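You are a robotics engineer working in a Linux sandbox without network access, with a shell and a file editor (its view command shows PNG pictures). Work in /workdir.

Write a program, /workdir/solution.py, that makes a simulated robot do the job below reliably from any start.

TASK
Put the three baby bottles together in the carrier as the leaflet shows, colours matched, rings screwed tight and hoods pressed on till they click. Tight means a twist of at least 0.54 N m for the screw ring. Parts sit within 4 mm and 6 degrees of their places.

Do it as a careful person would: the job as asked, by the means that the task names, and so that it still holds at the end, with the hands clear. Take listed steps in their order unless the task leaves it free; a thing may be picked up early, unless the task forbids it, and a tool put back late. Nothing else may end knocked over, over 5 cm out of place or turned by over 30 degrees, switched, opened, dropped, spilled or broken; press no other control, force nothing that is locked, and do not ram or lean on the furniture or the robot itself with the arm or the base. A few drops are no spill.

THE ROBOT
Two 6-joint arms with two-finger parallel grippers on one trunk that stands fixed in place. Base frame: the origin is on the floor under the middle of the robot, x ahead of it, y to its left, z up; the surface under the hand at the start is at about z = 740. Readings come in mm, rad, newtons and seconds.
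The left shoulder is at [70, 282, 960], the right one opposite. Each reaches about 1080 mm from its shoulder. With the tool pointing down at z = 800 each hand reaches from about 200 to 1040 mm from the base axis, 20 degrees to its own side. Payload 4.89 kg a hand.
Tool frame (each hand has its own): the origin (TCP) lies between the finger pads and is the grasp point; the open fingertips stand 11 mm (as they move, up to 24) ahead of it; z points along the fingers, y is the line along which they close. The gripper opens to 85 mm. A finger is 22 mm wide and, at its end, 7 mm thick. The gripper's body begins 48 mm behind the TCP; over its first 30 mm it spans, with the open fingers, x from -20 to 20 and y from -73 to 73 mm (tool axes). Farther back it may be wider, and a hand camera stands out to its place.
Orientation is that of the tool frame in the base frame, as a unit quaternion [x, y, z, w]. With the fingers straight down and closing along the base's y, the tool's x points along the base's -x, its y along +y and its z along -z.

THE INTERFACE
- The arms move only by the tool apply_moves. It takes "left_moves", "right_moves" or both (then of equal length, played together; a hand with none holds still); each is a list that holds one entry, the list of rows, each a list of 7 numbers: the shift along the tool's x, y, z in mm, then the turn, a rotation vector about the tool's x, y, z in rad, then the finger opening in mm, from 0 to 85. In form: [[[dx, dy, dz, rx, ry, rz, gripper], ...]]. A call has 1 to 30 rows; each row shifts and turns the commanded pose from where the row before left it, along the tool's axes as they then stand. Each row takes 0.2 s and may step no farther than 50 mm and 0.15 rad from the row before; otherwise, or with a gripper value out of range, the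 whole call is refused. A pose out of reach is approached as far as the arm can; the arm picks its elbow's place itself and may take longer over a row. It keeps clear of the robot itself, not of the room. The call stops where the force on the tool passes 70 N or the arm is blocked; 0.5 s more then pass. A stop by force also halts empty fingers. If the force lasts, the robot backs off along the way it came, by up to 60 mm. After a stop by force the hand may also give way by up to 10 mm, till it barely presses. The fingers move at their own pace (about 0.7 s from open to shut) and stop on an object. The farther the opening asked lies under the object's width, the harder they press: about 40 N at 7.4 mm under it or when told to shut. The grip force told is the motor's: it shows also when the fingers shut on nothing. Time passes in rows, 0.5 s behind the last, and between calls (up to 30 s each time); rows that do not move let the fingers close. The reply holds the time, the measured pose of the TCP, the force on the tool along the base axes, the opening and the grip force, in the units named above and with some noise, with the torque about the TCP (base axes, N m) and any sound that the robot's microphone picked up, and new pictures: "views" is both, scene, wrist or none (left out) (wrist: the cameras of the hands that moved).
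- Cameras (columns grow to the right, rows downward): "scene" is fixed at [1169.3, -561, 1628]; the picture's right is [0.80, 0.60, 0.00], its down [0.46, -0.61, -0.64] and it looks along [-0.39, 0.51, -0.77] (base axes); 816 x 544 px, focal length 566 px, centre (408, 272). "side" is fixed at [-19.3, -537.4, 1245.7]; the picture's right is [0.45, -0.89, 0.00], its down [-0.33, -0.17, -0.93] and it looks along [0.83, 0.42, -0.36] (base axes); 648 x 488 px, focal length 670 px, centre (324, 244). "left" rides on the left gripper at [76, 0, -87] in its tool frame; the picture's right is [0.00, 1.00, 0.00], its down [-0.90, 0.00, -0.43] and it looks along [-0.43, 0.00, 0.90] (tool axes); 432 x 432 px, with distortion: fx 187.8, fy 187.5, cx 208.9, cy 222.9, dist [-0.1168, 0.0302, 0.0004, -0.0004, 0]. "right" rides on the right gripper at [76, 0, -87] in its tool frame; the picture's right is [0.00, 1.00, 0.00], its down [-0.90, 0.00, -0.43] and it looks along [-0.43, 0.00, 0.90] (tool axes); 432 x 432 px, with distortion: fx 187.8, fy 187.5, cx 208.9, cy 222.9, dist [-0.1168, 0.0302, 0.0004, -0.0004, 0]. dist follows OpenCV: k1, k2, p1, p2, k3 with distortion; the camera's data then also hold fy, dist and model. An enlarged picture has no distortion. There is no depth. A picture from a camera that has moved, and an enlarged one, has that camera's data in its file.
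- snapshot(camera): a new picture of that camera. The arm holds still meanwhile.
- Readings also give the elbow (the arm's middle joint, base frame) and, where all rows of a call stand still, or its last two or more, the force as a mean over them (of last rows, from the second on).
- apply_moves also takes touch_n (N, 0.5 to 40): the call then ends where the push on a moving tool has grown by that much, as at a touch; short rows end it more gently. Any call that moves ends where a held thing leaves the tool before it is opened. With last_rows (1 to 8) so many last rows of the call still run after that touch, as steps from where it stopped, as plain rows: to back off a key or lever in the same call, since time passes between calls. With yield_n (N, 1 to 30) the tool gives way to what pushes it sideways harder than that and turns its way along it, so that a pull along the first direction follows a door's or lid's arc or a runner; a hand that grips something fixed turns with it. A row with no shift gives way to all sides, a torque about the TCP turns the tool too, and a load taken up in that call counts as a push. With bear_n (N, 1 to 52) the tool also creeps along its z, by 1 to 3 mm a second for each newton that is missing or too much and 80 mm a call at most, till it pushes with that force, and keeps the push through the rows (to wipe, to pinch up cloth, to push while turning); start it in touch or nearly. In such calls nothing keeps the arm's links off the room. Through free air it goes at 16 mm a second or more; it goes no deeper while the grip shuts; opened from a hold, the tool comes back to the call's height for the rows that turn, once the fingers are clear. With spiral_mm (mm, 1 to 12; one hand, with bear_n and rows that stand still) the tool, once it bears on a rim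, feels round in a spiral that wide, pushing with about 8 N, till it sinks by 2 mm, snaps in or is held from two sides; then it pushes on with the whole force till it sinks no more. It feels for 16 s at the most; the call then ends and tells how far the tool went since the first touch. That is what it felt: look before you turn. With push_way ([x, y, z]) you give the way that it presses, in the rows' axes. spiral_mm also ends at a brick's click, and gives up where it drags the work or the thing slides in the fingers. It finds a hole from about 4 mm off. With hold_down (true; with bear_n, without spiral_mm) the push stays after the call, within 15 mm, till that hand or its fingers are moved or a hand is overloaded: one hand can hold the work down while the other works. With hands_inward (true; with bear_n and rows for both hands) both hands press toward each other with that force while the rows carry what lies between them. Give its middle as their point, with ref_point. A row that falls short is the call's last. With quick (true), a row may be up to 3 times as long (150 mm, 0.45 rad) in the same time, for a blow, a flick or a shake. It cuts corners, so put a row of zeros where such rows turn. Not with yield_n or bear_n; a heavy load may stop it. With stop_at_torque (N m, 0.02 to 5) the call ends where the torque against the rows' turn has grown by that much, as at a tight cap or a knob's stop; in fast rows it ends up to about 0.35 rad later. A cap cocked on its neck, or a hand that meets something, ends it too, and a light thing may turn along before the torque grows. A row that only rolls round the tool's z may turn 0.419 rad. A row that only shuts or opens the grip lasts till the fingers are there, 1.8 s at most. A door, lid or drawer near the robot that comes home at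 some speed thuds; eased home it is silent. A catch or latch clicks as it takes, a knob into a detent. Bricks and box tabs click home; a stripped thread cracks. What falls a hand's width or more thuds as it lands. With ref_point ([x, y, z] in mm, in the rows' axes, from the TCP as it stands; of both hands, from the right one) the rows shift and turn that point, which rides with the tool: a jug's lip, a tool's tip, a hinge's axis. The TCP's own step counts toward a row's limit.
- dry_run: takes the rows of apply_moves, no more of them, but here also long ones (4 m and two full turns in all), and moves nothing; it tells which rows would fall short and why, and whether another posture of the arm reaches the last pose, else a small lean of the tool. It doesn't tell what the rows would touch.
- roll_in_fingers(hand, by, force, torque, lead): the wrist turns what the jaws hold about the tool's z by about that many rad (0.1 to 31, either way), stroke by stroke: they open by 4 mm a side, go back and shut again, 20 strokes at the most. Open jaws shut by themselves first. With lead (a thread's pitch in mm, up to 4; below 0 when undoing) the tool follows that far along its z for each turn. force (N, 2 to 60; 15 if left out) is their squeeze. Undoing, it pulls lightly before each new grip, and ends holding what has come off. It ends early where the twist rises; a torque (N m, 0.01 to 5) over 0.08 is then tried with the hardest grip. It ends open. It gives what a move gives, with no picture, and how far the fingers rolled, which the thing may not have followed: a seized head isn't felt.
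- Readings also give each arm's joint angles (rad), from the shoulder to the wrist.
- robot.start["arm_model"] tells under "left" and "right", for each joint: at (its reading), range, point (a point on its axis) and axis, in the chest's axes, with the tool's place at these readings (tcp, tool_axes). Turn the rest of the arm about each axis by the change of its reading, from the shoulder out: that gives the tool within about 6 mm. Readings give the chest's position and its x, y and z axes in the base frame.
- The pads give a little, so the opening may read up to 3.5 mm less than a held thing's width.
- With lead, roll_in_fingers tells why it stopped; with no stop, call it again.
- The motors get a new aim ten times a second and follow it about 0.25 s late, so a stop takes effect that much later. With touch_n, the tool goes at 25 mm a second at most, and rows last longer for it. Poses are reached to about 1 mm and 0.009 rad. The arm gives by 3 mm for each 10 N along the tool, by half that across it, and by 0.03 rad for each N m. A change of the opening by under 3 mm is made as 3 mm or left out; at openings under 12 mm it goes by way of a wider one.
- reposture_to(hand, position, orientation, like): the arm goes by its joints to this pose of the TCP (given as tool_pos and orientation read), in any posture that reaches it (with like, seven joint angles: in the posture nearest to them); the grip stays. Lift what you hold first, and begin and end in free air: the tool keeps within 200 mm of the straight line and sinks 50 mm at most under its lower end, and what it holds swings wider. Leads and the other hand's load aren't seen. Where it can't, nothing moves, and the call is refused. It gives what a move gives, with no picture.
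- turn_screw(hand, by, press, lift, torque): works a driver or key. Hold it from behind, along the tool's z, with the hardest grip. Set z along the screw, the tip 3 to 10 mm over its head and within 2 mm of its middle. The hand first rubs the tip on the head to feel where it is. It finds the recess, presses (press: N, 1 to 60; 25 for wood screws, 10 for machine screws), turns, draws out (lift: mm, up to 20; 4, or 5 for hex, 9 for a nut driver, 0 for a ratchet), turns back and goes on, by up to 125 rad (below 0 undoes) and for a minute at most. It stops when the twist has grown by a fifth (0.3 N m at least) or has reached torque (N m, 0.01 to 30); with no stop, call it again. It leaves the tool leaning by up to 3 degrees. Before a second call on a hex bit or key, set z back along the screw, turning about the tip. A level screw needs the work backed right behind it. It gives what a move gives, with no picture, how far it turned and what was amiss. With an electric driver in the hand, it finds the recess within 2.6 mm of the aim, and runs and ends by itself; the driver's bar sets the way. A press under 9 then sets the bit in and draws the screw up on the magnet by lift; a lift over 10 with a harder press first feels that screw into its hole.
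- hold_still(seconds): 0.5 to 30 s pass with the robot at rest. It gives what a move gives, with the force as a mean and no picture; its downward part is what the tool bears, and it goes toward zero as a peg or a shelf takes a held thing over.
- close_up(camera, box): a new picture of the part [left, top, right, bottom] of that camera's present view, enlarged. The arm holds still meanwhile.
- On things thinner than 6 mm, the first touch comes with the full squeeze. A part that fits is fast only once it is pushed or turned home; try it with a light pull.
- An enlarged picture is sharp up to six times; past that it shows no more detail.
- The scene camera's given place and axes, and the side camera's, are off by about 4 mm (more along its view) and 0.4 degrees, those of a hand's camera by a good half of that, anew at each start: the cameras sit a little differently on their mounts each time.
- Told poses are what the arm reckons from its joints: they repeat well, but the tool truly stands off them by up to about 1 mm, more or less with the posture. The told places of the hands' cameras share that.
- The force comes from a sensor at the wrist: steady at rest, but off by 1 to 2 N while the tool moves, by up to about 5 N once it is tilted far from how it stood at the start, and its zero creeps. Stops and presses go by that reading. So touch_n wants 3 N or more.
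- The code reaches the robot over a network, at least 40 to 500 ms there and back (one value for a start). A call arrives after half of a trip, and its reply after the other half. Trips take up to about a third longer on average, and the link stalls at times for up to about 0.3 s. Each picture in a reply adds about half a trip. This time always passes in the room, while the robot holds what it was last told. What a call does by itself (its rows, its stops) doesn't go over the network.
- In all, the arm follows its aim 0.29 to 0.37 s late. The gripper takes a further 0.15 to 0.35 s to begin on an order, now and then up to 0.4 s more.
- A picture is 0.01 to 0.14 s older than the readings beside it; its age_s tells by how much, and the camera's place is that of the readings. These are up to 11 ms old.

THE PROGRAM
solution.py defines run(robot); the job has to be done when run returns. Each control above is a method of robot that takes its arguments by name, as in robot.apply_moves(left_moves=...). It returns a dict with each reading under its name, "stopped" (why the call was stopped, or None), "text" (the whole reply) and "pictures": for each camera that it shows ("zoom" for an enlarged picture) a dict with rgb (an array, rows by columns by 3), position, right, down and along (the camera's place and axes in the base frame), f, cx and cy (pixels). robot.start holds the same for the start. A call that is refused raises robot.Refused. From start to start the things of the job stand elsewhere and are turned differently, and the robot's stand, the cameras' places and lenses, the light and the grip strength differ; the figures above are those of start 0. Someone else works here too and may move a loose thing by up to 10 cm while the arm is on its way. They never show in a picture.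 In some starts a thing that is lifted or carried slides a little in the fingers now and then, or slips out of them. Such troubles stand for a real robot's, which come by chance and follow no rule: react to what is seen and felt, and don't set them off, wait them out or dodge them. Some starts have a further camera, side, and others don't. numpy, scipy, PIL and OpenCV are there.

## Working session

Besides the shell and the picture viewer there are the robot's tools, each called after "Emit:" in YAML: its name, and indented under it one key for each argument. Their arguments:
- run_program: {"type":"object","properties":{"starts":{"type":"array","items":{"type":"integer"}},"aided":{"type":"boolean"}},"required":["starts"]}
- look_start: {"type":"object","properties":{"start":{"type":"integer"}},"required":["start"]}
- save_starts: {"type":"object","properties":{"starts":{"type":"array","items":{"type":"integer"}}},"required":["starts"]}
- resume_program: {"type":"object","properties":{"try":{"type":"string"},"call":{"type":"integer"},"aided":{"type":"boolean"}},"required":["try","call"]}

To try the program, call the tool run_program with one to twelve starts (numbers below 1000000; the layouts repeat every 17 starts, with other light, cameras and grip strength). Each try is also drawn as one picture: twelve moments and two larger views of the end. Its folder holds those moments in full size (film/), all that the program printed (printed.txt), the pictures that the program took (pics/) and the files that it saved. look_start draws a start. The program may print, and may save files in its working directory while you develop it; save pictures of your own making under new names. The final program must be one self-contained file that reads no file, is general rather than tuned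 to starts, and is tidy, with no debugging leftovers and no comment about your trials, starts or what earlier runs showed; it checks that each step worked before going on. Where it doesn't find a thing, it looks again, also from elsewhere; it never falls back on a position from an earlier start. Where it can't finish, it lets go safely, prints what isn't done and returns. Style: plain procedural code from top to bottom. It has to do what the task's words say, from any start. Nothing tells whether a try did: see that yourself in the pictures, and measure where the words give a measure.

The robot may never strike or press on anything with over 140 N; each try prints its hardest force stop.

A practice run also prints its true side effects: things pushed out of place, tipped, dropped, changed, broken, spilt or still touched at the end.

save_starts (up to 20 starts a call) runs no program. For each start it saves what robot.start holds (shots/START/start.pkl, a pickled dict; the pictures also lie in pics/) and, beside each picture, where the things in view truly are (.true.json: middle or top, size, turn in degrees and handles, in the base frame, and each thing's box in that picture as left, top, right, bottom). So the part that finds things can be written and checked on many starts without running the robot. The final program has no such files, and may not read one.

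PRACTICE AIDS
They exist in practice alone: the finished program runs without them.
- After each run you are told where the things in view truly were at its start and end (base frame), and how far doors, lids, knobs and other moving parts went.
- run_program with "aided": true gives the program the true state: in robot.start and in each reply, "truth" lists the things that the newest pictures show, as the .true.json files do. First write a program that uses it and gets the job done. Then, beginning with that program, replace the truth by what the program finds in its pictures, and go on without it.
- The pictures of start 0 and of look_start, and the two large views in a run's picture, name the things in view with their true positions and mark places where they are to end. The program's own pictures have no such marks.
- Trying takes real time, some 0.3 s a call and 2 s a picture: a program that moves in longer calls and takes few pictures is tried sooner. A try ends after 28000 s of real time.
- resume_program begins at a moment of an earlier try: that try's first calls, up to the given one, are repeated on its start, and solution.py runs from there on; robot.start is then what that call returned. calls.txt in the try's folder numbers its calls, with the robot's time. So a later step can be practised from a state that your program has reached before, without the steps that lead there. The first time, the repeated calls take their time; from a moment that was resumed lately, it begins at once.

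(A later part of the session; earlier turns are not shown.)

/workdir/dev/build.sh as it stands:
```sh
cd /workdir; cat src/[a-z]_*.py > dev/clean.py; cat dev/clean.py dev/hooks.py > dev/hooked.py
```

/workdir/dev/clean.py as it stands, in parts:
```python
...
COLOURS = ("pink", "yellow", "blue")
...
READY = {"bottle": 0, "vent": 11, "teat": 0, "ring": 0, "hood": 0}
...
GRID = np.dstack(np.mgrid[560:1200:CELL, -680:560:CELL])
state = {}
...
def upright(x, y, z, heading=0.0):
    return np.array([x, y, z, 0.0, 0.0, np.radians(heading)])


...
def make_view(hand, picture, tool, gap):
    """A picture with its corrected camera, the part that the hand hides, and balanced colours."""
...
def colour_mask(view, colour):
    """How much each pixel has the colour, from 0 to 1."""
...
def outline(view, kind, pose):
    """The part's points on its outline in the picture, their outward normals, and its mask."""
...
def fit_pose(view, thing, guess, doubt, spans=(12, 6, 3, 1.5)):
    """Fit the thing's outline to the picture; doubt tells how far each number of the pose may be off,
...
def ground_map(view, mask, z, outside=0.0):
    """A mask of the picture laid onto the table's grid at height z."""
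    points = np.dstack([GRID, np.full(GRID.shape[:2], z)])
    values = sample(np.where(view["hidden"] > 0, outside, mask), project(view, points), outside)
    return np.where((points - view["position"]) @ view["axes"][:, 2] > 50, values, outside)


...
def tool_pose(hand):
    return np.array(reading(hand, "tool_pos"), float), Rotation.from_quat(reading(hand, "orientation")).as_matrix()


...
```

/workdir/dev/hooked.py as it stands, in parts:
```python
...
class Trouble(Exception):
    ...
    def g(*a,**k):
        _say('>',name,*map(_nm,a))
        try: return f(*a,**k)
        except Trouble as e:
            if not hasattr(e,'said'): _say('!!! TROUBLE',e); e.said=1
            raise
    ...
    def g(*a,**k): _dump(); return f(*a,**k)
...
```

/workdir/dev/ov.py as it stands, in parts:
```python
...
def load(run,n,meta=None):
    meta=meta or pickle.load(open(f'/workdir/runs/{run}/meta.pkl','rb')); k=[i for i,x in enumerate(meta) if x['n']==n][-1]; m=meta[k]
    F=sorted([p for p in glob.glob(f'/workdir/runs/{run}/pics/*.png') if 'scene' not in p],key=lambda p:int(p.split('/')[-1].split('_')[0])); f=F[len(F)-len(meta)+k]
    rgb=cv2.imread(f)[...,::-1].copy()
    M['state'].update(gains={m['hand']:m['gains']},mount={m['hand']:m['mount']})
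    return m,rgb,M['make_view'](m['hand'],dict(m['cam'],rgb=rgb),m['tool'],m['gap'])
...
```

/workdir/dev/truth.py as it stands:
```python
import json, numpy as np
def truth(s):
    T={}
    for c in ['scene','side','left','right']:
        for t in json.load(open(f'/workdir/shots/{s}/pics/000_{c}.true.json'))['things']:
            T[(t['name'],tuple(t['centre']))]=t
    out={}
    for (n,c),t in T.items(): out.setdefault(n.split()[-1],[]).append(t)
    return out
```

Emit:
save_starts:
  starts: [1000,1001,1002,1003,1004,1005,1006,1007,1008,1009,1010,1011,1012,1013,1014,1015,1016,1017,1018,1019]

```text
shots/1000: start.pkl, pics/000_scene.true.json, pics/000_right.true.json, pics/000_left.true.json, pics/000_side.true.json
shots/1001: start.pkl, pics/000_scene.true.json, pics/000_right.true.json, pics/000_left.true.json, pics/000_side.true.json
shots/1002: start.pkl, pics/000_scene.true.json, pics/000_right.true.json, pics/000_left.true.json, pics/000_side.true.json
shots/1003: start.pkl, pics/000_scene.true.json, pics/000_right.true.json, pics/000_left.true.json, pics/000_side.true.json
shots/1004: start.pkl, pics/000_scene.true.json, pics/000_right.true.json, pics/000_left.true.json, pics/000_side.true.json
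shots/1005: start.pkl, pics/000_scene.true.json, pics/000_right.true.json, pics/000_left.true.json, pics/000_side.true.json
shots/1006: start.pkl, pics/000_scene.true.json, pics/000_right.true.json, pics/000_left.true.json, pics/000_side.true.json
shots/1007: start.pkl, pics/000_scene.true.json, pics/000_right.true.json, pics/000_left.true.json, pics/000_side.true.json
shots/1008: start.pkl, pics/000_scene.true.json, pics/000_right.true.json, pics/000_left.true.json, pics/000_side.true.json
shots/1009: start.pkl, pics/000_scene.true.json, pics/000_right.true.json, pics/000_left.true.json, pics/000_side.true.json
shots/1010: start.pkl, pics/000_scene.true.json, pics/000_right.true.json, pics/000_left.true.json, pics/000_side.true.json
shots/1011: start.pkl, pics/000_scene.true.json, pics/000_right.true.json, pics/000_left.true.json, pics/000_side.true.json
shots/1012: start.pkl, pics/000_scene.true.json, pics/000_right.true.json, pics/000_left.true.json, pics/000_side.true.json
shots/1013: start.pkl, pics/000_scene.true.json, pics/000_right.true.json, pics/000_left.true.json, pics/000_side.true.json
shots/1014: start.pkl, pics/000_scene.true.json, pics/000_right.true.json, pics/000_left.true.json, pics/000_side.true.json
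shots/1015: start.pkl, pics/000_scene.true.json, pics/000_right.true.json, pics/000_left.true.json, pics/000_side.true.json
shots/1016: start.pkl, pics/000_scene.true.json, pics/000_right.true.json, pics/000_left.true.json, pics/000_side.true.json
shots/1017: start.pkl, pics/000_scene.true.json, pics/000_right.true.json, pics/000_left.true.json, pics/000_side.true.json
shots/1018: start.pkl, pics/000_scene.true.json, pics/000_right.true.json, pics/000_left.true.json, pics/000_side.true.json
shots/1019: start.pkl, pics/000_scene.true.json, pics/000_right.true.json, pics/000_left.true.json, pics/000_side.true.json
```

```bash
cd /workdir && ls shots | tr '\n' ' '; ls shots/1000 shots/1000/pics; python3 -c "
import json;d=json.load(open('/workdir/shots/1000/pics/000_left.true.json'));print(str(d)[:700])"
```

```text
0 1 10 1000 1001 1002 1003 1004 1005 1006 1007 1008 1009 1010 1011 1012 1013 1014 1015 1016 1017 1018 1019 11 12 13 14 15 16 2 3 4 5 6 7 8 9 shots/1000:
pics
start.pkl

shots/1000/pics:
000_left.json
000_left.png
000_left.true.json
000_right.json
000_right.png
000_right.true.json
000_scene.json
000_scene.png
000_scene.true.json
000_side.json
000_side.png
000_side.true.json
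{'time_s': 0.0, 'things': [{'name': 'bottle carrier', 'centre': [819.0, -40.0, 757.0], 'size': [270.0, 84.0, 34.0], 'yaw': -93.0, 'tilt': 0, 'foot_top_z': [740.0, 774.0], 'box': [-17, 209, 101, 252]}, {'name': 'vented bottle', 'centre': [836.0, 216.0, 790.0], 'size': [52.0, 52.0, 100.0], 'yaw': -78.0, 'tilt': 0, 'foot_top_z': [740.0, 840.0], 'box': [122, 225, 157, 261]}, {'name': 'vent tube', 'centre': [941.0, 225.0, 795.0], 'size': [35.0, 35.0, 88.0], 'yaw': -82.0, 'tilt': 0, 'foot_top_z': [751.0, 839.0], 'box': [139, 274, 156, 301]}, {'name': 'latex teat', 'centre': [752.0, 280.0, 759.0], 'size': [35.0, 35.0, 39.0], 'yaw': -122.0, 'tilt': 0, 'foot_top_z': [740.0, 779.0], 'box': [162, 191, 
```

```bash
cd /workdir && export OMP_NUM_THREADS=1 && cat > dev/colours.py <<'EOF'
"""Colour statistics of the start pictures against the truth."""
import os,json,pickle,numpy as np,sys
exec(open('/workdir/dev/clean.py').read())
np.set_printoptions(precision=2,suppress=True,linewidth=200)
K={'vented bottle':'bottle','vent tube':'vent','latex teat':'teat','screw ring':'ring','bottle hood':'hood','bottle carrier':'carrier'}
S={}; G=[]
for s in sorted(os.listdir('/workdir/shots'),key=int):
    st=pickle.load(open(f'/workdir/shots/{s}/start.pkl','rb'))
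    for hand in ('left','right'):
        state.update(reply=st,gains={},mount={hand:np.zeros(6)},things=[]); v=make_view(hand,st['pictures'][hand],tool_pose(hand),85)
        T=json.load(open(f'/workdir/shots/{s}/pics/000_{hand}.true.json'))['things']; tb=colour_mask(v,'table')>.5
        near=(np.linalg.norm(GRID-v['position'][:2],axis=-1)<200)&(GRID[...,0]>650); g=ground_map(v,colour_mask(v,'table'),740,-1)[near]
        G.append((s,hand,*state['gains'][hand][[0,2]],np.median(v['hsv'][...,2][tb]),np.median(v['hsv'][...,1][tb]),g[g>=0].mean()))
        for t in T:
            k=K.get(t['name']); 
            if not k: continue
            pose=upright(*t['centre'][:2],740+READY.get(k,0),t['yaw'] if k=='carrier' else 0)
            m=cv2.erode(outline(v,k,pose)[2],np.ones((3,3),np.uint8))>v['hidden']
            if m.sum()<(600 if k=='carrier' else 40): continue
            cs={'vent':['green'],'teat':['latex'],'carrier':['white']}.get(k,COLOURS); c=max(cs,key=lambda c:colour_mask(v,c)[m].mean())
            pose,sup=fit_pose(v,{'kind':k,'colour':c},pose,(4,4,0,0,0,0)); m=cv2.erode(outline(v,k,pose)[2],np.ones((3,3),np.uint8))>v['hidden']
            if m.sum()<30: continue
            h=cv2.cvtColor(np.median(v['rgb'][m],axis=0)[None,None].astype(np.float32),cv2.COLOR_RGB2HSV).ravel()
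            S.setdefault((k,c),[]).append((int(s),colour_mask(v,c)[m].mean(),sup,(h[0]+360*(c=='pink' and h[0]<100)),h[1],h[2]))
A=np.array([g[2:] for g in G]); print('gain r,b; table val,sat,share  min',A.min(0),'max',A.max(0),len(A))
for k,v in sorted(S.items()):
    v=np.array(v); print(k,len(v),'fill',np.percentile(v[:,1],[0,5,50]),'sup',np.percentile(v[:,2],[0,5,50]),'hue',np.percentile(v[:,3],[0,100]).round(),'sat',np.percentile(v[:,4],[0,100]),'val',np.percentile(v[:,5],[0,100]),'worst',int(v[v[:,1].argmin(),0]))
EOF
python3 dev/colours.py
```

```text
gain r,b; table val,sat,share  min [nan nan nan nan nan] max [nan nan nan nan nan] 74
('bottle', 'blue') 31 fill [0.36 0.67 0.98] sup [0.   0.3  0.74] hue [173. 217.] sat [0.03 0.68] val [0.35 0.59] worst 10
('bottle', 'pink') 60 fill [0.   0.   0.99] sup [0.   0.   0.74] hue [nan nan] sat [nan nan] val [nan nan] worst 5
('bottle', 'yellow') 49 fill [0.97 0.97 0.99] sup [0.69 0.71 0.8 ] hue [46. 51.] sat [0.61 0.8 ] val [0.28 0.85] worst 14
('carrier', 'white') 71 fill [0.  0.  0.9] sup [0.   0.   0.84] hue [nan nan] sat [nan nan] val [nan nan] worst 1
('hood', 'blue') 56 fill [0.62 0.81 0.98] sup [0.28 0.72 0.99] hue [206. 214.] sat [0.31 0.4 ] val [0.3  0.84] worst 1006
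('hood', 'pink') 64 fill [0.   0.   0.95] sup [0.   0.   0.91] hue [nan nan] sat [nan nan] val [nan nan] worst 1
('hood', 'yellow') 25 fill [0.95 0.96 0.98] sup [0.69 0.82 0.99] hue [50. 56.] sat [0.49 0.54] val [0.37 0.88] worst 13
('ring', 'blue') 40 fill [0.8  0.86 0.92] sup [0.79 0.88 0.95] hue [213. 218.] sat [0.53 0.7 ] val [0.27 0.56] worst 1000
('ring', 'pink') 54 fill [0.   0.   0.86] sup [0.   0.   0.91] hue [nan nan] sat [nan nan] val [nan nan] worst 1
('ring', 'yellow') 56 fill [0.75 0.84 0.94] sup [0.48 0.8  0.93] hue [44. 51.] sat [0.67 0.86] val [0.21 0.78] worst 1014
('teat', 'latex') 195 fill [0.   0.   0.98] sup [0.   0.   0.94] hue [nan nan] sat [nan nan] val [nan nan] worst 1
('vent', 'green') 41 fill [0.92 0.94 0.97] sup [0.49 0.61 0.83] hue [112. 116.] sat [0.38 0.45] val [0.28 0.61] worst 1009
numpy/_core/fromnumeric.py:3860: RuntimeWarning: Mean of empty slice.
  return _methods._mean(a, axis=axis, dtype=dtype,
numpy/_core/_methods.py:136: RuntimeWarning: invalid value encountered in divide
  ret = um.true_divide(
numpy/_core/_methods.py:144: RuntimeWarning: invalid value encountered in divide
  ret = ret.dtype.type(ret / rcount)
/workdir/dev/colours.py:13: RuntimeWarning: Mean of empty slice.
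  G.append((s,hand,*state['gains'][hand][[0,2]],np.median(v['hsv'][...,2][tb]),np.median(v['hsv'][...,1][tb]),g[g>=0].mean()))
```

```bash
cd /workdir && export OMP_NUM_THREADS=1 && python3 - <<'EOF'
import pickle,numpy as np,os
for s in ('1','5','2'):
    st=pickle.load(open(f'shots/{s}/start.pkl','rb')); print(s,[(np.round(st['pictures'][h]['position']),st['pictures'][h]['rgb'].mean().round()) for h in('left','right')])
EOF
sed -i "s/state.update(reply=st,gains={}/if st['pictures'][hand]['position'][0]<500: continue\n        state.update(reply=st,gains={}/" dev/colours.py; python3 dev/colours.py 2>&1 | head -13
```

```text
1 [(array([ 450.,  195., 1162.]), np.float64(92.0)), (array([ 466., -258., 1126.]), np.float64(100.0))]
5 [(array([ 556.,  191., 1151.]), np.float64(104.0)), (array([ 417., -268., 1151.]), np.float64(84.0))]
2 [(array([ 561.,  229., 1132.]), np.float64(97.0)), (array([ 476., -239., 1088.]), np.float64(105.0))]
gain r,b; table val,sat,share  min [0.83 0.93 0.23 0.26 0.73] max [1.05 1.12 0.54 0.29 1.  ] 47
('bottle', 'blue') 19 fill [0.82 0.93 0.98] sup [0.6  0.62 0.71] hue [211. 217.] sat [0.49 0.66] val [0.37 0.56] worst 1003
('bottle', 'pink') 33 fill [0.93 0.97 0.99] sup [0.63 0.64 0.76] hue [341. 361.] sat [0.22 0.44] val [0.43 0.81] worst 13
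('bottle', 'yellow') 36 fill [0.97 0.97 0.99] sup [0.69 0.72 0.81] hue [46. 51.] sat [0.61 0.79] val [0.28 0.85] worst 1017
('carrier', 'white') 47 fill [0.7  0.85 0.9 ] sup [0.52 0.56 0.86] hue [ 35. 143.] sat [0.01 0.08] val [0.43 0.96] worst 1005
('hood', 'blue') 43 fill [0.62 0.83 0.98] sup [0.28 0.71 1.  ] hue [206. 214.] sat [0.31 0.4 ] val [0.3  0.83] worst 1006
('hood', 'pink') 31 fill [0.78 0.89 0.96] sup [0.63 0.67 0.95] hue [336. 355.] sat [0.18 0.26] val [0.4  0.89] worst 3
('hood', 'yellow') 20 fill [0.96 0.97 0.98] sup [0.82 0.9  0.99] hue [50. 55.] sat [0.49 0.54] val [0.4  0.87] worst 1008
('ring', 'blue') 28 fill [0.8  0.84 0.91] sup [0.79 0.87 0.95] hue [213. 218.] sat [0.53 0.69] val [0.29 0.56] worst 1000
('ring', 'pink') 23 fill [0.82 0.83 0.89] sup [0.91 0.92 0.97] hue [340. 345.] sat [0.34 0.46] val [0.47 0.73] worst 11
('ring', 'yellow') 38 fill [0.75 0.82 0.93] sup [0.48 0.76 0.93] hue [45. 51.] sat [0.67 0.84] val [0.21 0.78] worst 1014
('teat', 'latex') 121 fill [0.31 0.95 0.98] sup [0.22 0.83 0.94] hue [36. 49.] sat [0.18 0.54] val [0.3  0.81] worst 1009
('vent', 'green') 41 fill [0.92 0.94 0.97] sup [0.49 0.61 0.83] hue [112. 116.] sat [0.38 0.45] val [0.28 0.61] worst 1009
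```

Emit:
save_starts:
  starts: [1020,1021,1022,1023,1024,1025,1026,1027,1028,1029,1030,1031,1032,1033,1034,1035,1036,1037,1038,1039]

```text
shots/1020: start.pkl, pics/000_scene.true.json, pics/000_right.true.json, pics/000_left.true.json, pics/000_side.true.json
shots/1021: start.pkl, pics/000_scene.true.json, pics/000_right.true.json, pics/000_left.true.json, pics/000_side.true.json
shots/1022: start.pkl, pics/000_scene.true.json, pics/000_right.true.json, pics/000_left.true.json, pics/000_side.true.json
shots/1023: start.pkl, pics/000_scene.true.json, pics/000_right.true.json, pics/000_left.true.json, pics/000_side.true.json
shots/1024: start.pkl, pics/000_scene.true.json, pics/000_right.true.json, pics/000_left.true.json, pics/000_side.true.json
shots/1025: start.pkl, pics/000_scene.true.json, pics/000_right.true.json, pics/000_left.true.json, pics/000_side.true.json
shots/1026: start.pkl, pics/000_scene.true.json, pics/000_right.true.json, pics/000_left.true.json, pics/000_side.true.json
shots/1027: start.pkl, pics/000_scene.true.json, pics/000_right.true.json, pics/000_left.true.json, pics/000_side.true.json
shots/1028: start.pkl, pics/000_scene.true.json, pics/000_right.true.json, pics/000_left.true.json, pics/000_side.true.json
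shots/1029: start.pkl, pics/000_scene.true.json, pics/000_right.true.json, pics/000_left.true.json, pics/000_side.true.json
shots/1030: start.pkl, pics/000_scene.true.json, pics/000_right.true.json, pics/000_left.true.json, pics/000_side.true.json
shots/1031: start.pkl, pics/000_scene.true.json, pics/000_right.true.json, pics/000_left.true.json, pics/000_side.true.json
shots/1032: start.pkl, pics/000_scene.true.json, pics/000_right.true.json, pics/000_left.true.json, pics/000_side.true.json
shots/1033: start.pkl, pics/000_scene.true.json, pics/000_right.true.json, pics/000_left.true.json, pics/000_side.true.json
shots/1034: start.pkl, pics/000_scene.true.json, pics/000_right.true.json, pics/000_left.true.json, pics/000_side.true.json
shots/1035: start.pkl, pics/000_scene.true.json, pics/000_right.true.json, pics/000_left.true.json, pics/000_side.true.json
shots/1036: start.pkl, pics/000_scene.true.json, pics/000_right.true.json, pics/000_left.true.json, pics/000_side.true.json
shots/1037: start.pkl, pics/000_scene.true.json, pics/000_right.true.json, pics/000_left.true.json, pics/000_side.true.json
shots/1038: start.pkl, pics/000_scene.true.json, pics/000_right.true.json, pics/000_left.true.json, pics/000_side.true.json
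shots/1039: start.pkl, pics/000_scene.true.json, pics/000_right.true.json, pics/000_left.true.json, pics/000_side.true.json
```

Emit:
save_starts:
  starts: [1040,1041,1042,1043,1044,1045,1046,1047,1048,1049,1050,1051,1052,1053,1054,1055,1056,1057,1058,1059]

```text
shots/1040: start.pkl, pics/000_scene.true.json, pics/000_right.true.json, pics/000_left.true.json, pics/000_side.true.json
shots/1041: start.pkl, pics/000_scene.true.json, pics/000_right.true.json, pics/000_left.true.json, pics/000_side.true.json
shots/1042: start.pkl, pics/000_scene.true.json, pics/000_right.true.json, pics/000_left.true.json, pics/000_side.true.json
shots/1043: start.pkl, pics/000_scene.true.json, pics/000_right.true.json, pics/000_left.true.json, pics/000_side.true.json
shots/1044: start.pkl, pics/000_scene.true.json, pics/000_right.true.json, pics/000_left.true.json, pics/000_side.true.json
shots/1045: start.pkl, pics/000_scene.true.json, pics/000_right.true.json, pics/000_left.true.json, pics/000_side.true.json
shots/1046: start.pkl, pics/000_scene.true.json, pics/000_right.true.json, pics/000_left.true.json, pics/000_side.true.json
shots/1047: start.pkl, pics/000_scene.true.json, pics/000_right.true.json, pics/000_left.true.json, pics/000_side.true.json
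shots/1048: start.pkl, pics/000_scene.true.json, pics/000_right.true.json, pics/000_left.true.json, pics/000_side.true.json
shots/1049: start.pkl, pics/000_scene.true.json, pics/000_right.true.json, pics/000_left.true.json, pics/000_side.true.json
shots/1050: start.pkl, pics/000_scene.true.json, pics/000_right.true.json, pics/000_left.true.json, pics/000_side.true.json
shots/1051: start.pkl, pics/000_scene.true.json, pics/000_right.true.json, pics/000_left.true.json, pics/000_side.true.json
shots/1052: start.pkl, pics/000_scene.true.json, pics/000_right.true.json, pics/000_left.true.json, pics/000_side.true.json
shots/1053: start.pkl, pics/000_scene.true.json, pics/000_right.true.json, pics/000_left.true.json, pics/000_side.true.json
shots/1054: start.pkl, pics/000_scene.true.json, pics/000_right.true.json, pics/000_left.true.json, pics/000_side.true.json
shots/1055: start.pkl, pics/000_scene.true.json, pics/000_right.true.json, pics/000_left.true.json, pics/000_side.true.json
shots/1056: start.pkl, pics/000_scene.true.json, pics/000_right.true.json, pics/000_left.true.json, pics/000_side.true.json
shots/1057: start.pkl, pics/000_scene.true.json, pics/000_right.true.json, pics/000_left.true.json, pics/000_side.true.json
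shots/1058: start.pkl, pics/000_scene.true.json, pics/000_right.true.json, pics/000_left.true.json, pics/000_side.true.json
shots/1059: start.pkl, pics/000_scene.true.json, pics/000_right.true.json, pics/000_left.true.json, pics/000_side.true.json
```

```bash
cd /workdir && export OMP_NUM_THREADS=1 && python3 - <<'EOF'
s=open('dev/colours.py').read()
s=s.replace("if st['pictures'][hand]['position'][0]<500: continue","if st['pictures'][hand]['position'][0]<475: continue")
s=s.replace("g[g>=0].mean()))","g[g>=0].mean(),grain(st['pictures'][hand]['rgb'],tb),sharp(st['pictures'][hand]['rgb'])))")
s=s.replace("S={}; G=[]","""S={}; G=[]
def grain(im,tb):
    g=im[...,1].astype(np.float32); return np.median(abs(g-cv2.blur(g,(5,5)))[tb])/np.median(g[tb])*100
def sharp(im):
    g=im[...,1].astype(np.float32); return np.percentile(abs(np.diff(g,axis=1)),99.7)/np.percentile(abs(g[:,6:]-g[:,:-6]),99)""")
s+="""
for i,n in enumerate(['r','b','val','sat','share','grain','sharp']):
    o=np.argsort(A[:,i]); print(n,[(G[j][0]+G[j][1][0],round(float(A[j,i]),2)) for j in list(o[:3])+list(o[-3:])])
"""
open('dev/colours.py','w').write(s)
EOF
python3 dev/colours.py 2>&1 | head -22
```

```text
gain r,b; table val,sat,share  min [0.83 0.88 0.23 0.26 0.71 0.51 0.34] max [1.25 1.12 0.57 0.29 1.   2.11 0.68] 110
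('bottle', 'blue') 46 fill [0.36 0.78 0.98] sup [0.   0.58 0.74] hue [173. 219.] sat [0.03 0.68] val [0.34 0.62] worst 10
('bottle', 'pink') 75 fill [0.86 0.96 0.99] sup [0.61 0.65 0.78] hue [340. 361.] sat [0.18 0.44] val [0.43 0.83] worst 1034
('bottle', 'yellow') 82 fill [0.97 0.97 0.99] sup [0.67 0.7  0.81] hue [46. 51.] sat [0.58 0.81] val [0.28 0.88] worst 1017
('carrier', 'white') 108 fill [0.7  0.85 0.9 ] sup [0.52 0.65 0.87] hue [ 32. 143.] sat [0.01 0.08] val [0.43 0.96] worst 1005
('hood', 'blue') 99 fill [0.28 0.85 0.98] sup [0.   0.75 0.99] hue [ 11. 214.] sat [0.04 0.4 ] val [0.3  0.97] worst 1040
('hood', 'pink') 79 fill [0.53 0.89 0.96] sup [0.24 0.66 0.95] hue [336. 355.] sat [0.18 0.28] val [0.38 0.89] worst 1058
('hood', 'yellow') 48 fill [0.92 0.95 0.98] sup [0.49 0.78 0.99] hue [48. 56.] sat [0.48 0.54] val [0.37 0.9 ] worst 1020
('ring', 'blue') 70 fill [0.77 0.84 0.92] sup [0.36 0.8  0.95] hue [211. 218.] sat [0.53 0.69] val [0.21 0.56] worst 1051
('ring', 'pink') 49 fill [0.82 0.83 0.91] sup [0.86 0.91 0.97] hue [339. 345.] sat [0.34 0.48] val [0.46 0.73] worst 11
('ring', 'yellow') 95 fill [0.75 0.82 0.93] sup [0.33 0.71 0.93] hue [44. 52.] sat [0.67 0.87] val [0.21 0.78] worst 1014
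('teat', 'latex') 292 fill [0.02 0.95 0.98] sup [0.   0.73 0.94] hue [36. 51.] sat [0.15 0.54] val [0.3  0.84] worst 7
('vent', 'green') 99 fill [0.92 0.93 0.96] sup [0.49 0.63 0.85] hue [112. 118.] sat [0.38 0.47] val [0.28 0.71] worst 1028
r [('1015r', 0.83), ('14r', 0.91), ('1046r', 0.92), ('1017l', 1.05), ('1040l', 1.05), ('1031r', 1.25)]
b [('1031r', 0.88), ('1008r', 0.93), ('1056r', 0.93), ('1045l', 1.06), ('1019l', 1.07), ('1015r', 1.12)]
val [('1005l', 0.23), ('1037l', 0.32), ('1049l', 0.32), ('3r', 0.54), ('1044l', 0.54), ('1044r', 0.57)]
sat [('1016l', 0.26), ('1050l', 0.26), ('1006l', 0.26), ('1012r', 0.29), ('15r', 0.29), ('1056r', 0.29)]
share [('1025r', 0.71), ('1058r', 0.71), ('1039l', 0.72), ('9l', 1.0), ('12r', 1.0), ('1046l', 1.0)]
grain [('1000r', 0.51), ('1051l', 0.54), ('1030l', 0.55), ('1055r', 1.83), ('1010r', 1.94), ('1004l', 2.11)]
sharp [('1028l', 0.34), ('1052r', 0.34), ('1002l', 0.34), ('1053l', 0.66), ('1042l', 0.67), ('1026l', 0.68)]
```

```bash
cd /workdir && export OMP_NUM_THREADS=1 && sh dev/build.sh && rm -rf dev/src_v6 && cp -r src dev/src_v6 && cp dev/hooked.py solution.py && timeout 300 python3 dev/mock.py 5 2>&1 | tail -2
```

```text
All three bottles are put together.
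5  seated 15 t 726 calls 407 real 36 carrier [-20.  10.] bumps []
```

Emit:
run_program:
  starts: [221,1031,1015,1005,1004,1044]
  aided: true

```text
start 221: the program ran to its end; ended at 985 s after 409 calls; force stops 0; side effects: none; picture: runs/040_start221/film.png
truly, at the start (base frame, mm): bottle carrier middle [850.0, -61.0, 757.0], turned -110.0 degrees; vented bottle middle [796.0, 217.0, 790.0], turned -83.0 degrees; vent tube middle [971.0, 286.0, 795.0], turned -62.0 degrees; latex teat middle [748.0, 320.0, 759.0], turned -62.0 degrees; vented bottle middle [839.0, 140.0, 790.0], turned -94.0 degrees; vent tube middle [1001.0, 229.0, 795.0], turned -62.0 degrees; latex teat middle [711.0, 238.0, 759.0], turned -105.0 degrees; vented bottle middle [875.0, 277.0, 790.0], turned -95.0 degrees; vent tube middle [1031.0, 171.0, 795.0], turned -62.0 degrees; latex teat middle [669.0, 98.0, 759.0], turned -78.0 degrees; screw ring middle [783.0, -469.0, 750.0], turned -55.0 degrees; bottle hood middle [801.0, -290.0, 763.0], turned -79.0 degrees; screw ring middle [721.0, -264.0, 750.0], turned -82.0 degrees; bottle hood middle [903.0, -376.0, 763.0], turned -84.0 degrees; screw ring middle [747.0, -376.0, 750.0], turned -87.0 degrees; bottle hood middle [883.0, -272.0, 763.0], turned -64.0 degrees
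truly, at the end (base frame, mm): bottle carrier middle [820.0, -71.0, 757.0], turned -86.0 degrees; vented bottle middle [812.0, 20.0, 796.0], turned -108.0 degrees; vent tube middle [827.0, -161.0, 815.0], turned -96.0 degrees; latex teat middle [812.0, 20.0, 868.0], turned -96.0 degrees; vented bottle middle [820.0, -72.0, 796.0], turned -127.0 degrees; vent tube middle [820.0, -73.0, 815.0], turned -97.0 degrees; latex teat middle [827.0, -162.0, 868.0], turned -138.0 degrees; vented bottle middle [827.0, -161.0, 796.0], turned -135.0 degrees; vent tube middle [812.0, 20.0, 815.0], turned -83.0 degrees; latex teat middle [820.0, -73.0, 868.0], turned -101.0 degrees; screw ring middle [812.0, 20.0, 845.0], turned 161.0 degrees; bottle hood middle [812.0, 20.0, 872.0], turned -52.0 degrees; screw ring middle [820.0, -72.0, 845.0], turned 107.0 degrees; bottle hood middle [820.0, -72.0, 872.0], turned -62.0 degrees; screw ring middle [827.0, -161.0, 845.0], turned 104.0 degrees; bottle hood middle [827.0, -161.0, 872.0], turned -56.0 degrees
All three bottles are put together.

start 1031: the program ran to its end; ended at 946 s after 416 calls; force stops 0; side effects: none; picture: runs/040_start1031/film.png
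truly, at the start (base frame, mm): bottle carrier middle [858.0, -75.0, 757.0], turned -78.0 degrees; vented bottle middle [896.0, 255.0, 790.0], turned -98.0 degrees; vent tube middle [1080.0, 282.0, 795.0], turned -115.0 degrees; latex teat middle [738.0, 328.0, 759.0], turned -84.0 degrees; vented bottle middle [802.0, 118.0, 790.0], turned -110.0 degrees; vent tube middle [1053.0, 223.0, 795.0], turned -115.0 degrees; latex teat middle [688.0, 218.0, 759.0], turned -87.0 degrees; vented bottle middle [811.0, 221.0, 790.0], turned -130.0 degrees; vent tube middle [1026.0, 164.0, 795.0], turned -115.0 degrees; latex teat middle [672.0, 123.0, 759.0], turned -71.0 degrees; screw ring middle [665.0, -415.0, 750.0], turned -84.0 degrees; bottle hood middle [779.0, -286.0, 763.0], turned -95.0 degrees; screw ring middle [667.0, -176.0, 750.0], turned -102.0 degrees; bottle hood middle [884.0, -370.0, 763.0], turned -82.0 degrees; screw ring middle [747.0, -355.0, 750.0], turned -97.0 degrees; bottle hood middle [852.0, -283.0, 763.0], turned -99.0 degrees
truly, at the end (base frame, mm): bottle carrier middle [827.0, -84.0, 757.0], turned -82.0 degrees; vented bottle middle [815.0, 6.0, 796.0], turned -146.0 degrees; vent tube middle [815.0, 7.0, 815.0], turned -152.0 degrees; latex teat middle [814.0, 6.0, 868.0], turned -126.0 degrees; vented bottle middle [827.0, -83.0, 796.0], turned -140.0 degrees; vent tube middle [827.0, -82.0, 815.0], turned -142.0 degrees; latex teat middle [838.0, -173.0, 868.0], turned -117.0 degrees; vented bottle middle [838.0, -172.0, 796.0], turned -166.0 degrees; vent tube middle [838.0, -172.0, 815.0], turned -141.0 degrees; latex teat middle [827.0, -82.0, 868.0], turned -99.0 degrees; screw ring middle [815.0, 6.0, 845.0], turned 114.0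 degrees; bottle hood middle [815.0, 6.0, 872.0], turned -70.0 degrees; screw ring middle [827.0, -83.0, 845.0], turned 79.0 degrees; bottle hood middle [827.0, -83.0, 872.0], turned -62.0 degrees; screw ring middle [838.0, -172.0, 845.0], turned 65.0 degrees; bottle hood middle [838.0, -172.0, 872.0], turned -98.0 degrees
All three bottles are put together.

start 1015: the program ran to its end; ended at 808 s after 408 calls; force stops 0; side effects: none; picture: runs/040_start1015/film.png
truly, at the start (base frame, mm): bottle carrier middle [848.0, -65.0, 757.0], turned -83.0 degrees; vented bottle middle [824.0, 213.0, 790.0], turned -88.0 degrees; vent tube middle [973.0, 325.0, 795.0], turned -99.0 degrees; latex teat middle [702.0, 316.0, 759.0], turned -63.0 degrees; vented bottle middle [726.0, 35.0, 790.0], turned -109.0 degrees; vent tube middle [963.0, 261.0, 795.0], turned -99.0 degrees; latex teat middle [666.0, 195.0, 759.0], turned -97.0 degrees; vented bottle middle [810.0, 350.0, 790.0], turned -115.0 degrees; vent tube middle [953.0, 197.0, 795.0], turned -99.0 degrees; latex teat middle [726.0, 106.0, 759.0], turned -104.0 degrees; screw ring middle [782.0, -485.0, 750.0], turned -116.0 degrees; bottle hood middle [890.0, -357.0, 763.0], turned -107.0 degrees; screw ring middle [747.0, -160.0, 750.0], turned -80.0 degrees; bottle hood middle [864.0, -457.0, 763.0], turned -93.0 degrees; screw ring middle [782.0, -341.0, 750.0], turned -116.0 degrees; bottle hood middle [909.0, -280.0, 763.0], turned -101.0 degrees
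truly, at the end (base frame, mm): bottle carrier middle [829.0, -83.0, 757.0], turned -83.0 degrees; vented bottle middle [819.0, 7.0, 796.0], turned -122.0 degrees; vent tube middle [818.0, 8.0, 815.0], turned -138.0 degrees; latex teat middle [830.0, -83.0, 868.0], turned -102.0 degrees; vented bottle middle [829.0, -83.0, 796.0], turned -124.0 degrees; vent tube middle [829.0, -84.0, 815.0], turned -131.0 degrees; latex teat middle [838.0, -173.0, 868.0], turned -133.0 degrees; vented bottle middle [839.0, -173.0, 796.0], turned -161.0 degrees; vent tube middle [838.0, -173.0, 815.0], turned -137.0 degrees; latex teat middle [818.0, 8.0, 868.0], turned -140.0 degrees; screw ring middle [819.0, 7.0, 845.0], turned 99.0 degrees; bottle hood middle [819.0, 7.0, 872.0], turned -100.0 degrees; screw ring middle [829.0, -83.0, 845.0], turned 114.0 degrees; bottle hood middle [829.0, -83.0, 872.0], turned -65.0 degrees; screw ring middle [839.0, -173.0, 845.0], turned 74.0 degrees; bottle hood middle [839.0, -173.0, 872.0], turned -99.0 degrees
All three bottles are put together.

start 1005: the program ran to its end; ended at 908 s after 437 calls; force stops 0; side effects: none; picture: runs/040_start1005/film.png
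truly, at the start (base frame, mm): bottle carrier middle [904.0, -76.0, 757.0], turned -102.0 degrees; vented bottle middle [825.0, 212.0, 790.0], turned -77.0 degrees; vent tube middle [956.0, 299.0, 795.0], turned -82.0 degrees; latex teat middle [663.0, 290.0, 759.0], turned -102.0 degrees; vented bottle middle [757.0, 38.0, 790.0], turned -74.0 degrees; vent tube middle [964.0, 235.0, 795.0], turned -82.0 degrees; latex teat middle [671.0, 166.0, 759.0], turned -73.0 degrees; vented bottle middle [807.0, 316.0, 790.0], turned -71.0 degrees; vent tube middle [973.0, 170.0, 795.0], turned -82.0 degrees; latex teat middle [788.0, 119.0, 759.0], turned -92.0 degrees; screw ring middle [769.0, -459.0, 750.0], turned -114.0 degrees; bottle hood middle [957.0, -390.0, 763.0], turned -98.0 degrees; screw ring middle [701.0, -238.0, 750.0], turned -69.0 degrees; bottle hood middle [876.0, -366.0, 763.0], turned -67.0 degrees; screw ring middle [777.0, -343.0, 750.0], turned -87.0 degrees; bottle hood middle [786.0, -152.0, 763.0], turned -117.0 degrees
truly, at the end (base frame, mm): bottle carrier middle [825.0, -126.0, 757.0], turned -101.0 degrees; vented bottle middle [843.0, -36.0, 796.0], turned -111.0 degrees; vent tube middle [807.0, -215.0, 815.0], turned -127.0 degrees; latex teat middle [825.0, -125.0, 868.0], turned -146.0 degrees; vented bottle middle [826.0, -125.0, 796.0], turned -95.0 degrees; vent tube middle [825.0, -125.0, 815.0], turned -116.0 degrees; latex teat middle [807.0, -215.0, 868.0], turned -112.0 degrees; vented bottle middle [807.0, -214.0, 796.0], turned -123.0 degrees; vent tube middle [843.0, -35.0, 815.0], turned -113.0 degrees; latex teat middle [843.0, -35.0, 868.0], turned -123.0 degrees; screw ring middle [843.0, -36.0, 845.0], turned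 91.0 degrees; bottle hood middle [843.0, -36.0, 872.0], turned -73.0 degrees; screw ring middle [826.0, -125.0, 845.0], turned 94.0 degrees; bottle hood middle [826.0, -125.0, 872.0], turned -49.0 degrees; screw ring middle [807.0, -214.0, 845.0], turned 98.0 degrees; bottle hood middle [807.0, -214.0, 872.0], turned -123.0 degrees
Trying again: the latex teat sat askew in the fingers.
All three bottles are put together.

start 1004: the program ran to its end; ended at 763 s after 405 calls; force stops 0; side effects: none; picture: runs/040_start1004/film.png
truly, at the start (base frame, mm): bottle carrier middle [830.0, -72.0, 757.0], turned -105.0 degrees; vented bottle middle [820.0, 219.0, 790.0], turned -90.0 degrees; vent tube middle [970.0, 302.0, 795.0], turned -63.0 degrees; latex teat middle [702.0, 281.0, 759.0], turned -97.0 degrees; vented bottle middle [842.0, 133.0, 790.0], turned -101.0 degrees; vent tube middle [1000.0, 244.0, 795.0], turned -63.0 degrees; latex teat middle [740.0, 203.0, 759.0], turned -82.0 degrees; vented bottle middle [833.0, 327.0, 790.0], turned -96.0 degrees; vent tube middle [1029.0, 186.0, 795.0], turned -63.0 degrees; latex teat middle [671.0, 23.0, 759.0], turned -122.0 degrees; screw ring middle [723.0, -453.0, 750.0], turned -112.0 degrees; bottle hood middle [838.0, -370.0, 763.0], turned -95.0 degrees; screw ring middle [714.0, -266.0, 750.0], turned -102.0 degrees; bottle hood middle [841.0, -485.0, 763.0], turned -81.0 degrees; screw ring middle [743.0, -355.0, 750.0], turned -104.0 degrees; bottle hood middle [906.0, -263.0, 763.0], turned -110.0 degrees
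truly, at the end (base frame, mm): bottle carrier middle [810.0, -72.0, 757.0], turned -93.0 degrees; vented bottle middle [815.0, 18.0, 796.0], turned -118.0 degrees; vent tube middle [804.0, -162.0, 815.0], turned -115.0 degrees; latex teat middle [804.0, -161.0, 868.0], turned -153.0 degrees; vented bottle middle [811.0, -73.0, 796.0], turned -129.0 degrees; vent tube middle [811.0, -73.0, 815.0], turned -95.0 degrees; latex teat middle [811.0, -73.0, 868.0], turned -110.0 degrees; vented bottle middle [805.0, -161.0, 796.0], turned -145.0 degrees; vent tube middle [815.0, 18.0, 815.0], turned -88.0 degrees; latex teat middle [815.0, 18.0, 868.0], turned -137.0 degrees; screw ring middle [815.0, 18.0, 845.0], turned 102.0 degrees; bottle hood middle [815.0, 18.0, 872.0], turned -62.0 degrees; screw ring middle [811.0, -73.0, 845.0], turned 92.0 degrees; bottle hood middle [811.0, -73.0, 872.0], turned -52.0 degrees; screw ring middle [805.0, -161.0, 845.0], turned 85.0 degrees; bottle hood middle [805.0, -161.0, 872.0], turned -107.0 degrees
All three bottles are put together.

start 1044: the program ran to its end; ended at 913 s after 430 calls; force stops 0; side effects: none; picture: runs/040_start1044/film.png
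truly, at the start (base frame, mm): bottle carrier middle [906.0, -57.0, 757.0], turned -64.0 degrees; vented bottle middle [839.0, 230.0, 790.0], turned -90.0 degrees; vent tube middle [995.0, 306.0, 795.0], turned -119.0 degrees; latex teat middle [715.0, 282.0, 759.0], turned -85.0 degrees; vented bottle middle [748.0, 47.0, 790.0], turned -61.0 degrees; vent tube middle [963.0, 249.0, 795.0], turned -119.0 degrees; latex teat middle [826.0, 126.0, 759.0], turned -127.0 degrees; vented bottle middle [804.0, 347.0, 790.0], turned -110.0 degrees; vent tube middle [932.0, 192.0, 795.0], turned -119.0 degrees; latex teat middle [668.0, 87.0, 759.0], turned -95.0 degrees; screw ring middle [722.0, -453.0, 750.0], turned -63.0 degrees; bottle hood middle [797.0, -324.0, 763.0], turned -61.0 degrees; screw ring middle [746.0, -145.0, 750.0], turned -106.0 degrees; bottle hood middle [979.0, -305.0, 763.0], turned -70.0 degrees; screw ring middle [667.0, -358.0, 750.0], turned -102.0 degrees; bottle hood middle [879.0, -290.0, 763.0], turned -96.0 degrees
truly, at the end (base frame, mm): bottle carrier middle [825.0, -69.0, 757.0], turned -68.0 degrees; vented bottle middle [791.0, 15.0, 796.0], turned -113.0 degrees; vent tube middle [790.0, 15.0, 815.0], turned -140.0 degrees; latex teat middle [857.0, -153.0, 868.0], turned -127.0 degrees; vented bottle middle [826.0, -69.0, 796.0], turned -79.0 degrees; vent tube middle [826.0, -69.0, 815.0], turned -147.0 degrees; latex teat middle [791.0, 15.0, 868.0], turned -130.0 degrees; vented bottle middle [858.0, -153.0, 796.0], turned -159.0 degrees; vent tube middle [858.0, -154.0, 815.0], turned -154.0 degrees; latex teat middle [826.0, -70.0, 868.0], turned -112.0 degrees; screw ring middle [791.0, 15.0, 845.0], turned 153.0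 degrees; bottle hood middle [791.0, 15.0, 872.0], turned -37.0 degrees; screw ring middle [826.0, -69.0, 845.0], turned 78.0 degrees; bottle hood middle [826.0, -69.0, 872.0], turned -60.0 degrees; screw ring middle [858.0, -153.0, 845.0], turned 91.0 degrees; bottle hood middle [858.0, -153.0, 872.0], turned -86.0 degrees
Trying again: something is in the carrier's way.
All three bottles are put together.
```

```bash
cd /workdir && export OMP_NUM_THREADS=1 && sh dev/build.sh && cp dev/clean.py solution.py && python3 - <<'EOF'
import ast,re,collections
src=open('/workdir/solution.py').read(); tree=ast.parse(src)
names=collections.Counter(n.id for n in ast.walk(tree) if isinstance(n,ast.Name) and isinstance(n.ctx,ast.Load))
top=[n.name for n in tree.body if isinstance(n,(ast.FunctionDef,ast.ClassDef))]+[t.id for n in tree.body if isinstance(n,ast.Assign) for t in n.targets if isinstance(t,ast.Name)]
print('unused top',[t for t in top if not names[t]])
for f in [n for n in ast.walk(tree) if isinstance(n,ast.FunctionDef)]:
    L={n.id for n in ast.walk(f) if isinstance(n,ast.Name) and isinstance(n.ctx,ast.Load)}
    S={n.id for n in ast.walk(f) if isinstance(n,ast.Name) and isinstance(n.ctx,ast.Store)}|{a.arg for a in f.args.args}
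    if S-L-{'_'}: print(f.name,S-L-{'_'})
import builtins
known=set(top)|set(dir(builtins))|{'partial','product','cv2','np','least_squares','Rotation'}
for f in [n for n in tree.body if isinstance(n,ast.FunctionDef)]:
    S={n.id for n in ast.walk(f) if isinstance(n,ast.Name) and isinstance(n.ctx,ast.Store)}|{n.arg for n in ast.walk(f) if isinstance(n,ast.arg)}|{n.name for n in ast.walk(f) if isinstance(n,(ast.FunctionDef,ast.ExceptHandler))}
    U={n.id for n in ast.walk(f) if isinstance(n,ast.Name) and isinstance(n.ctx,ast.Load)}-S-known
    if U: print('undefined',f.name,U)
print(len(src.splitlines()),max(map(len,src.splitlines())),re.findall(r'truth|open\(|pickle|_say|TODO|debug',src))
EOF
grep -n 'print(' solution.py; grep -nE '^\s*#' solution.py | grep -v -- '-----' | cut -c1-130
```

```text
unused top ['run']
1655 120 []
1319:            print(f"Trying again: {trouble}.")
1655:    print("\n".join(f"Not done: {what}." for what in undone) or "All three bottles are put together.")
23:# Lowest hue, highest hue and least saturation of each colour, after white balance.
33:# The coloured surface of each part as (height above its foot, radius).  Of the clear bottle only
34:# the band shows, of a vent in a holder only the head; the carrier's "radius" scales its rectangle.
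50:# The room that each thing takes up, as stacked discs (radius, top above its foot) round its axis or its oblong.
61:# Height of each part's foot over the table: as it lies ready, and in the finished bottle.
65:# How far from upright each part comes to rest when it has fallen, and how far from its foot a long one's weight lies.
69:# How each part is held.  The part's axis crosses the tool's axis at "depth", the fingertips reach
70:# "beyond" that and stay "above" its foot; the fingers go from "open" to "shut" and stop at "width".
97:# Places (x, y, heading, tilt) to look from.  The first three also serve to calibrate the camera.
106:# A grid of cells over the table top.
```

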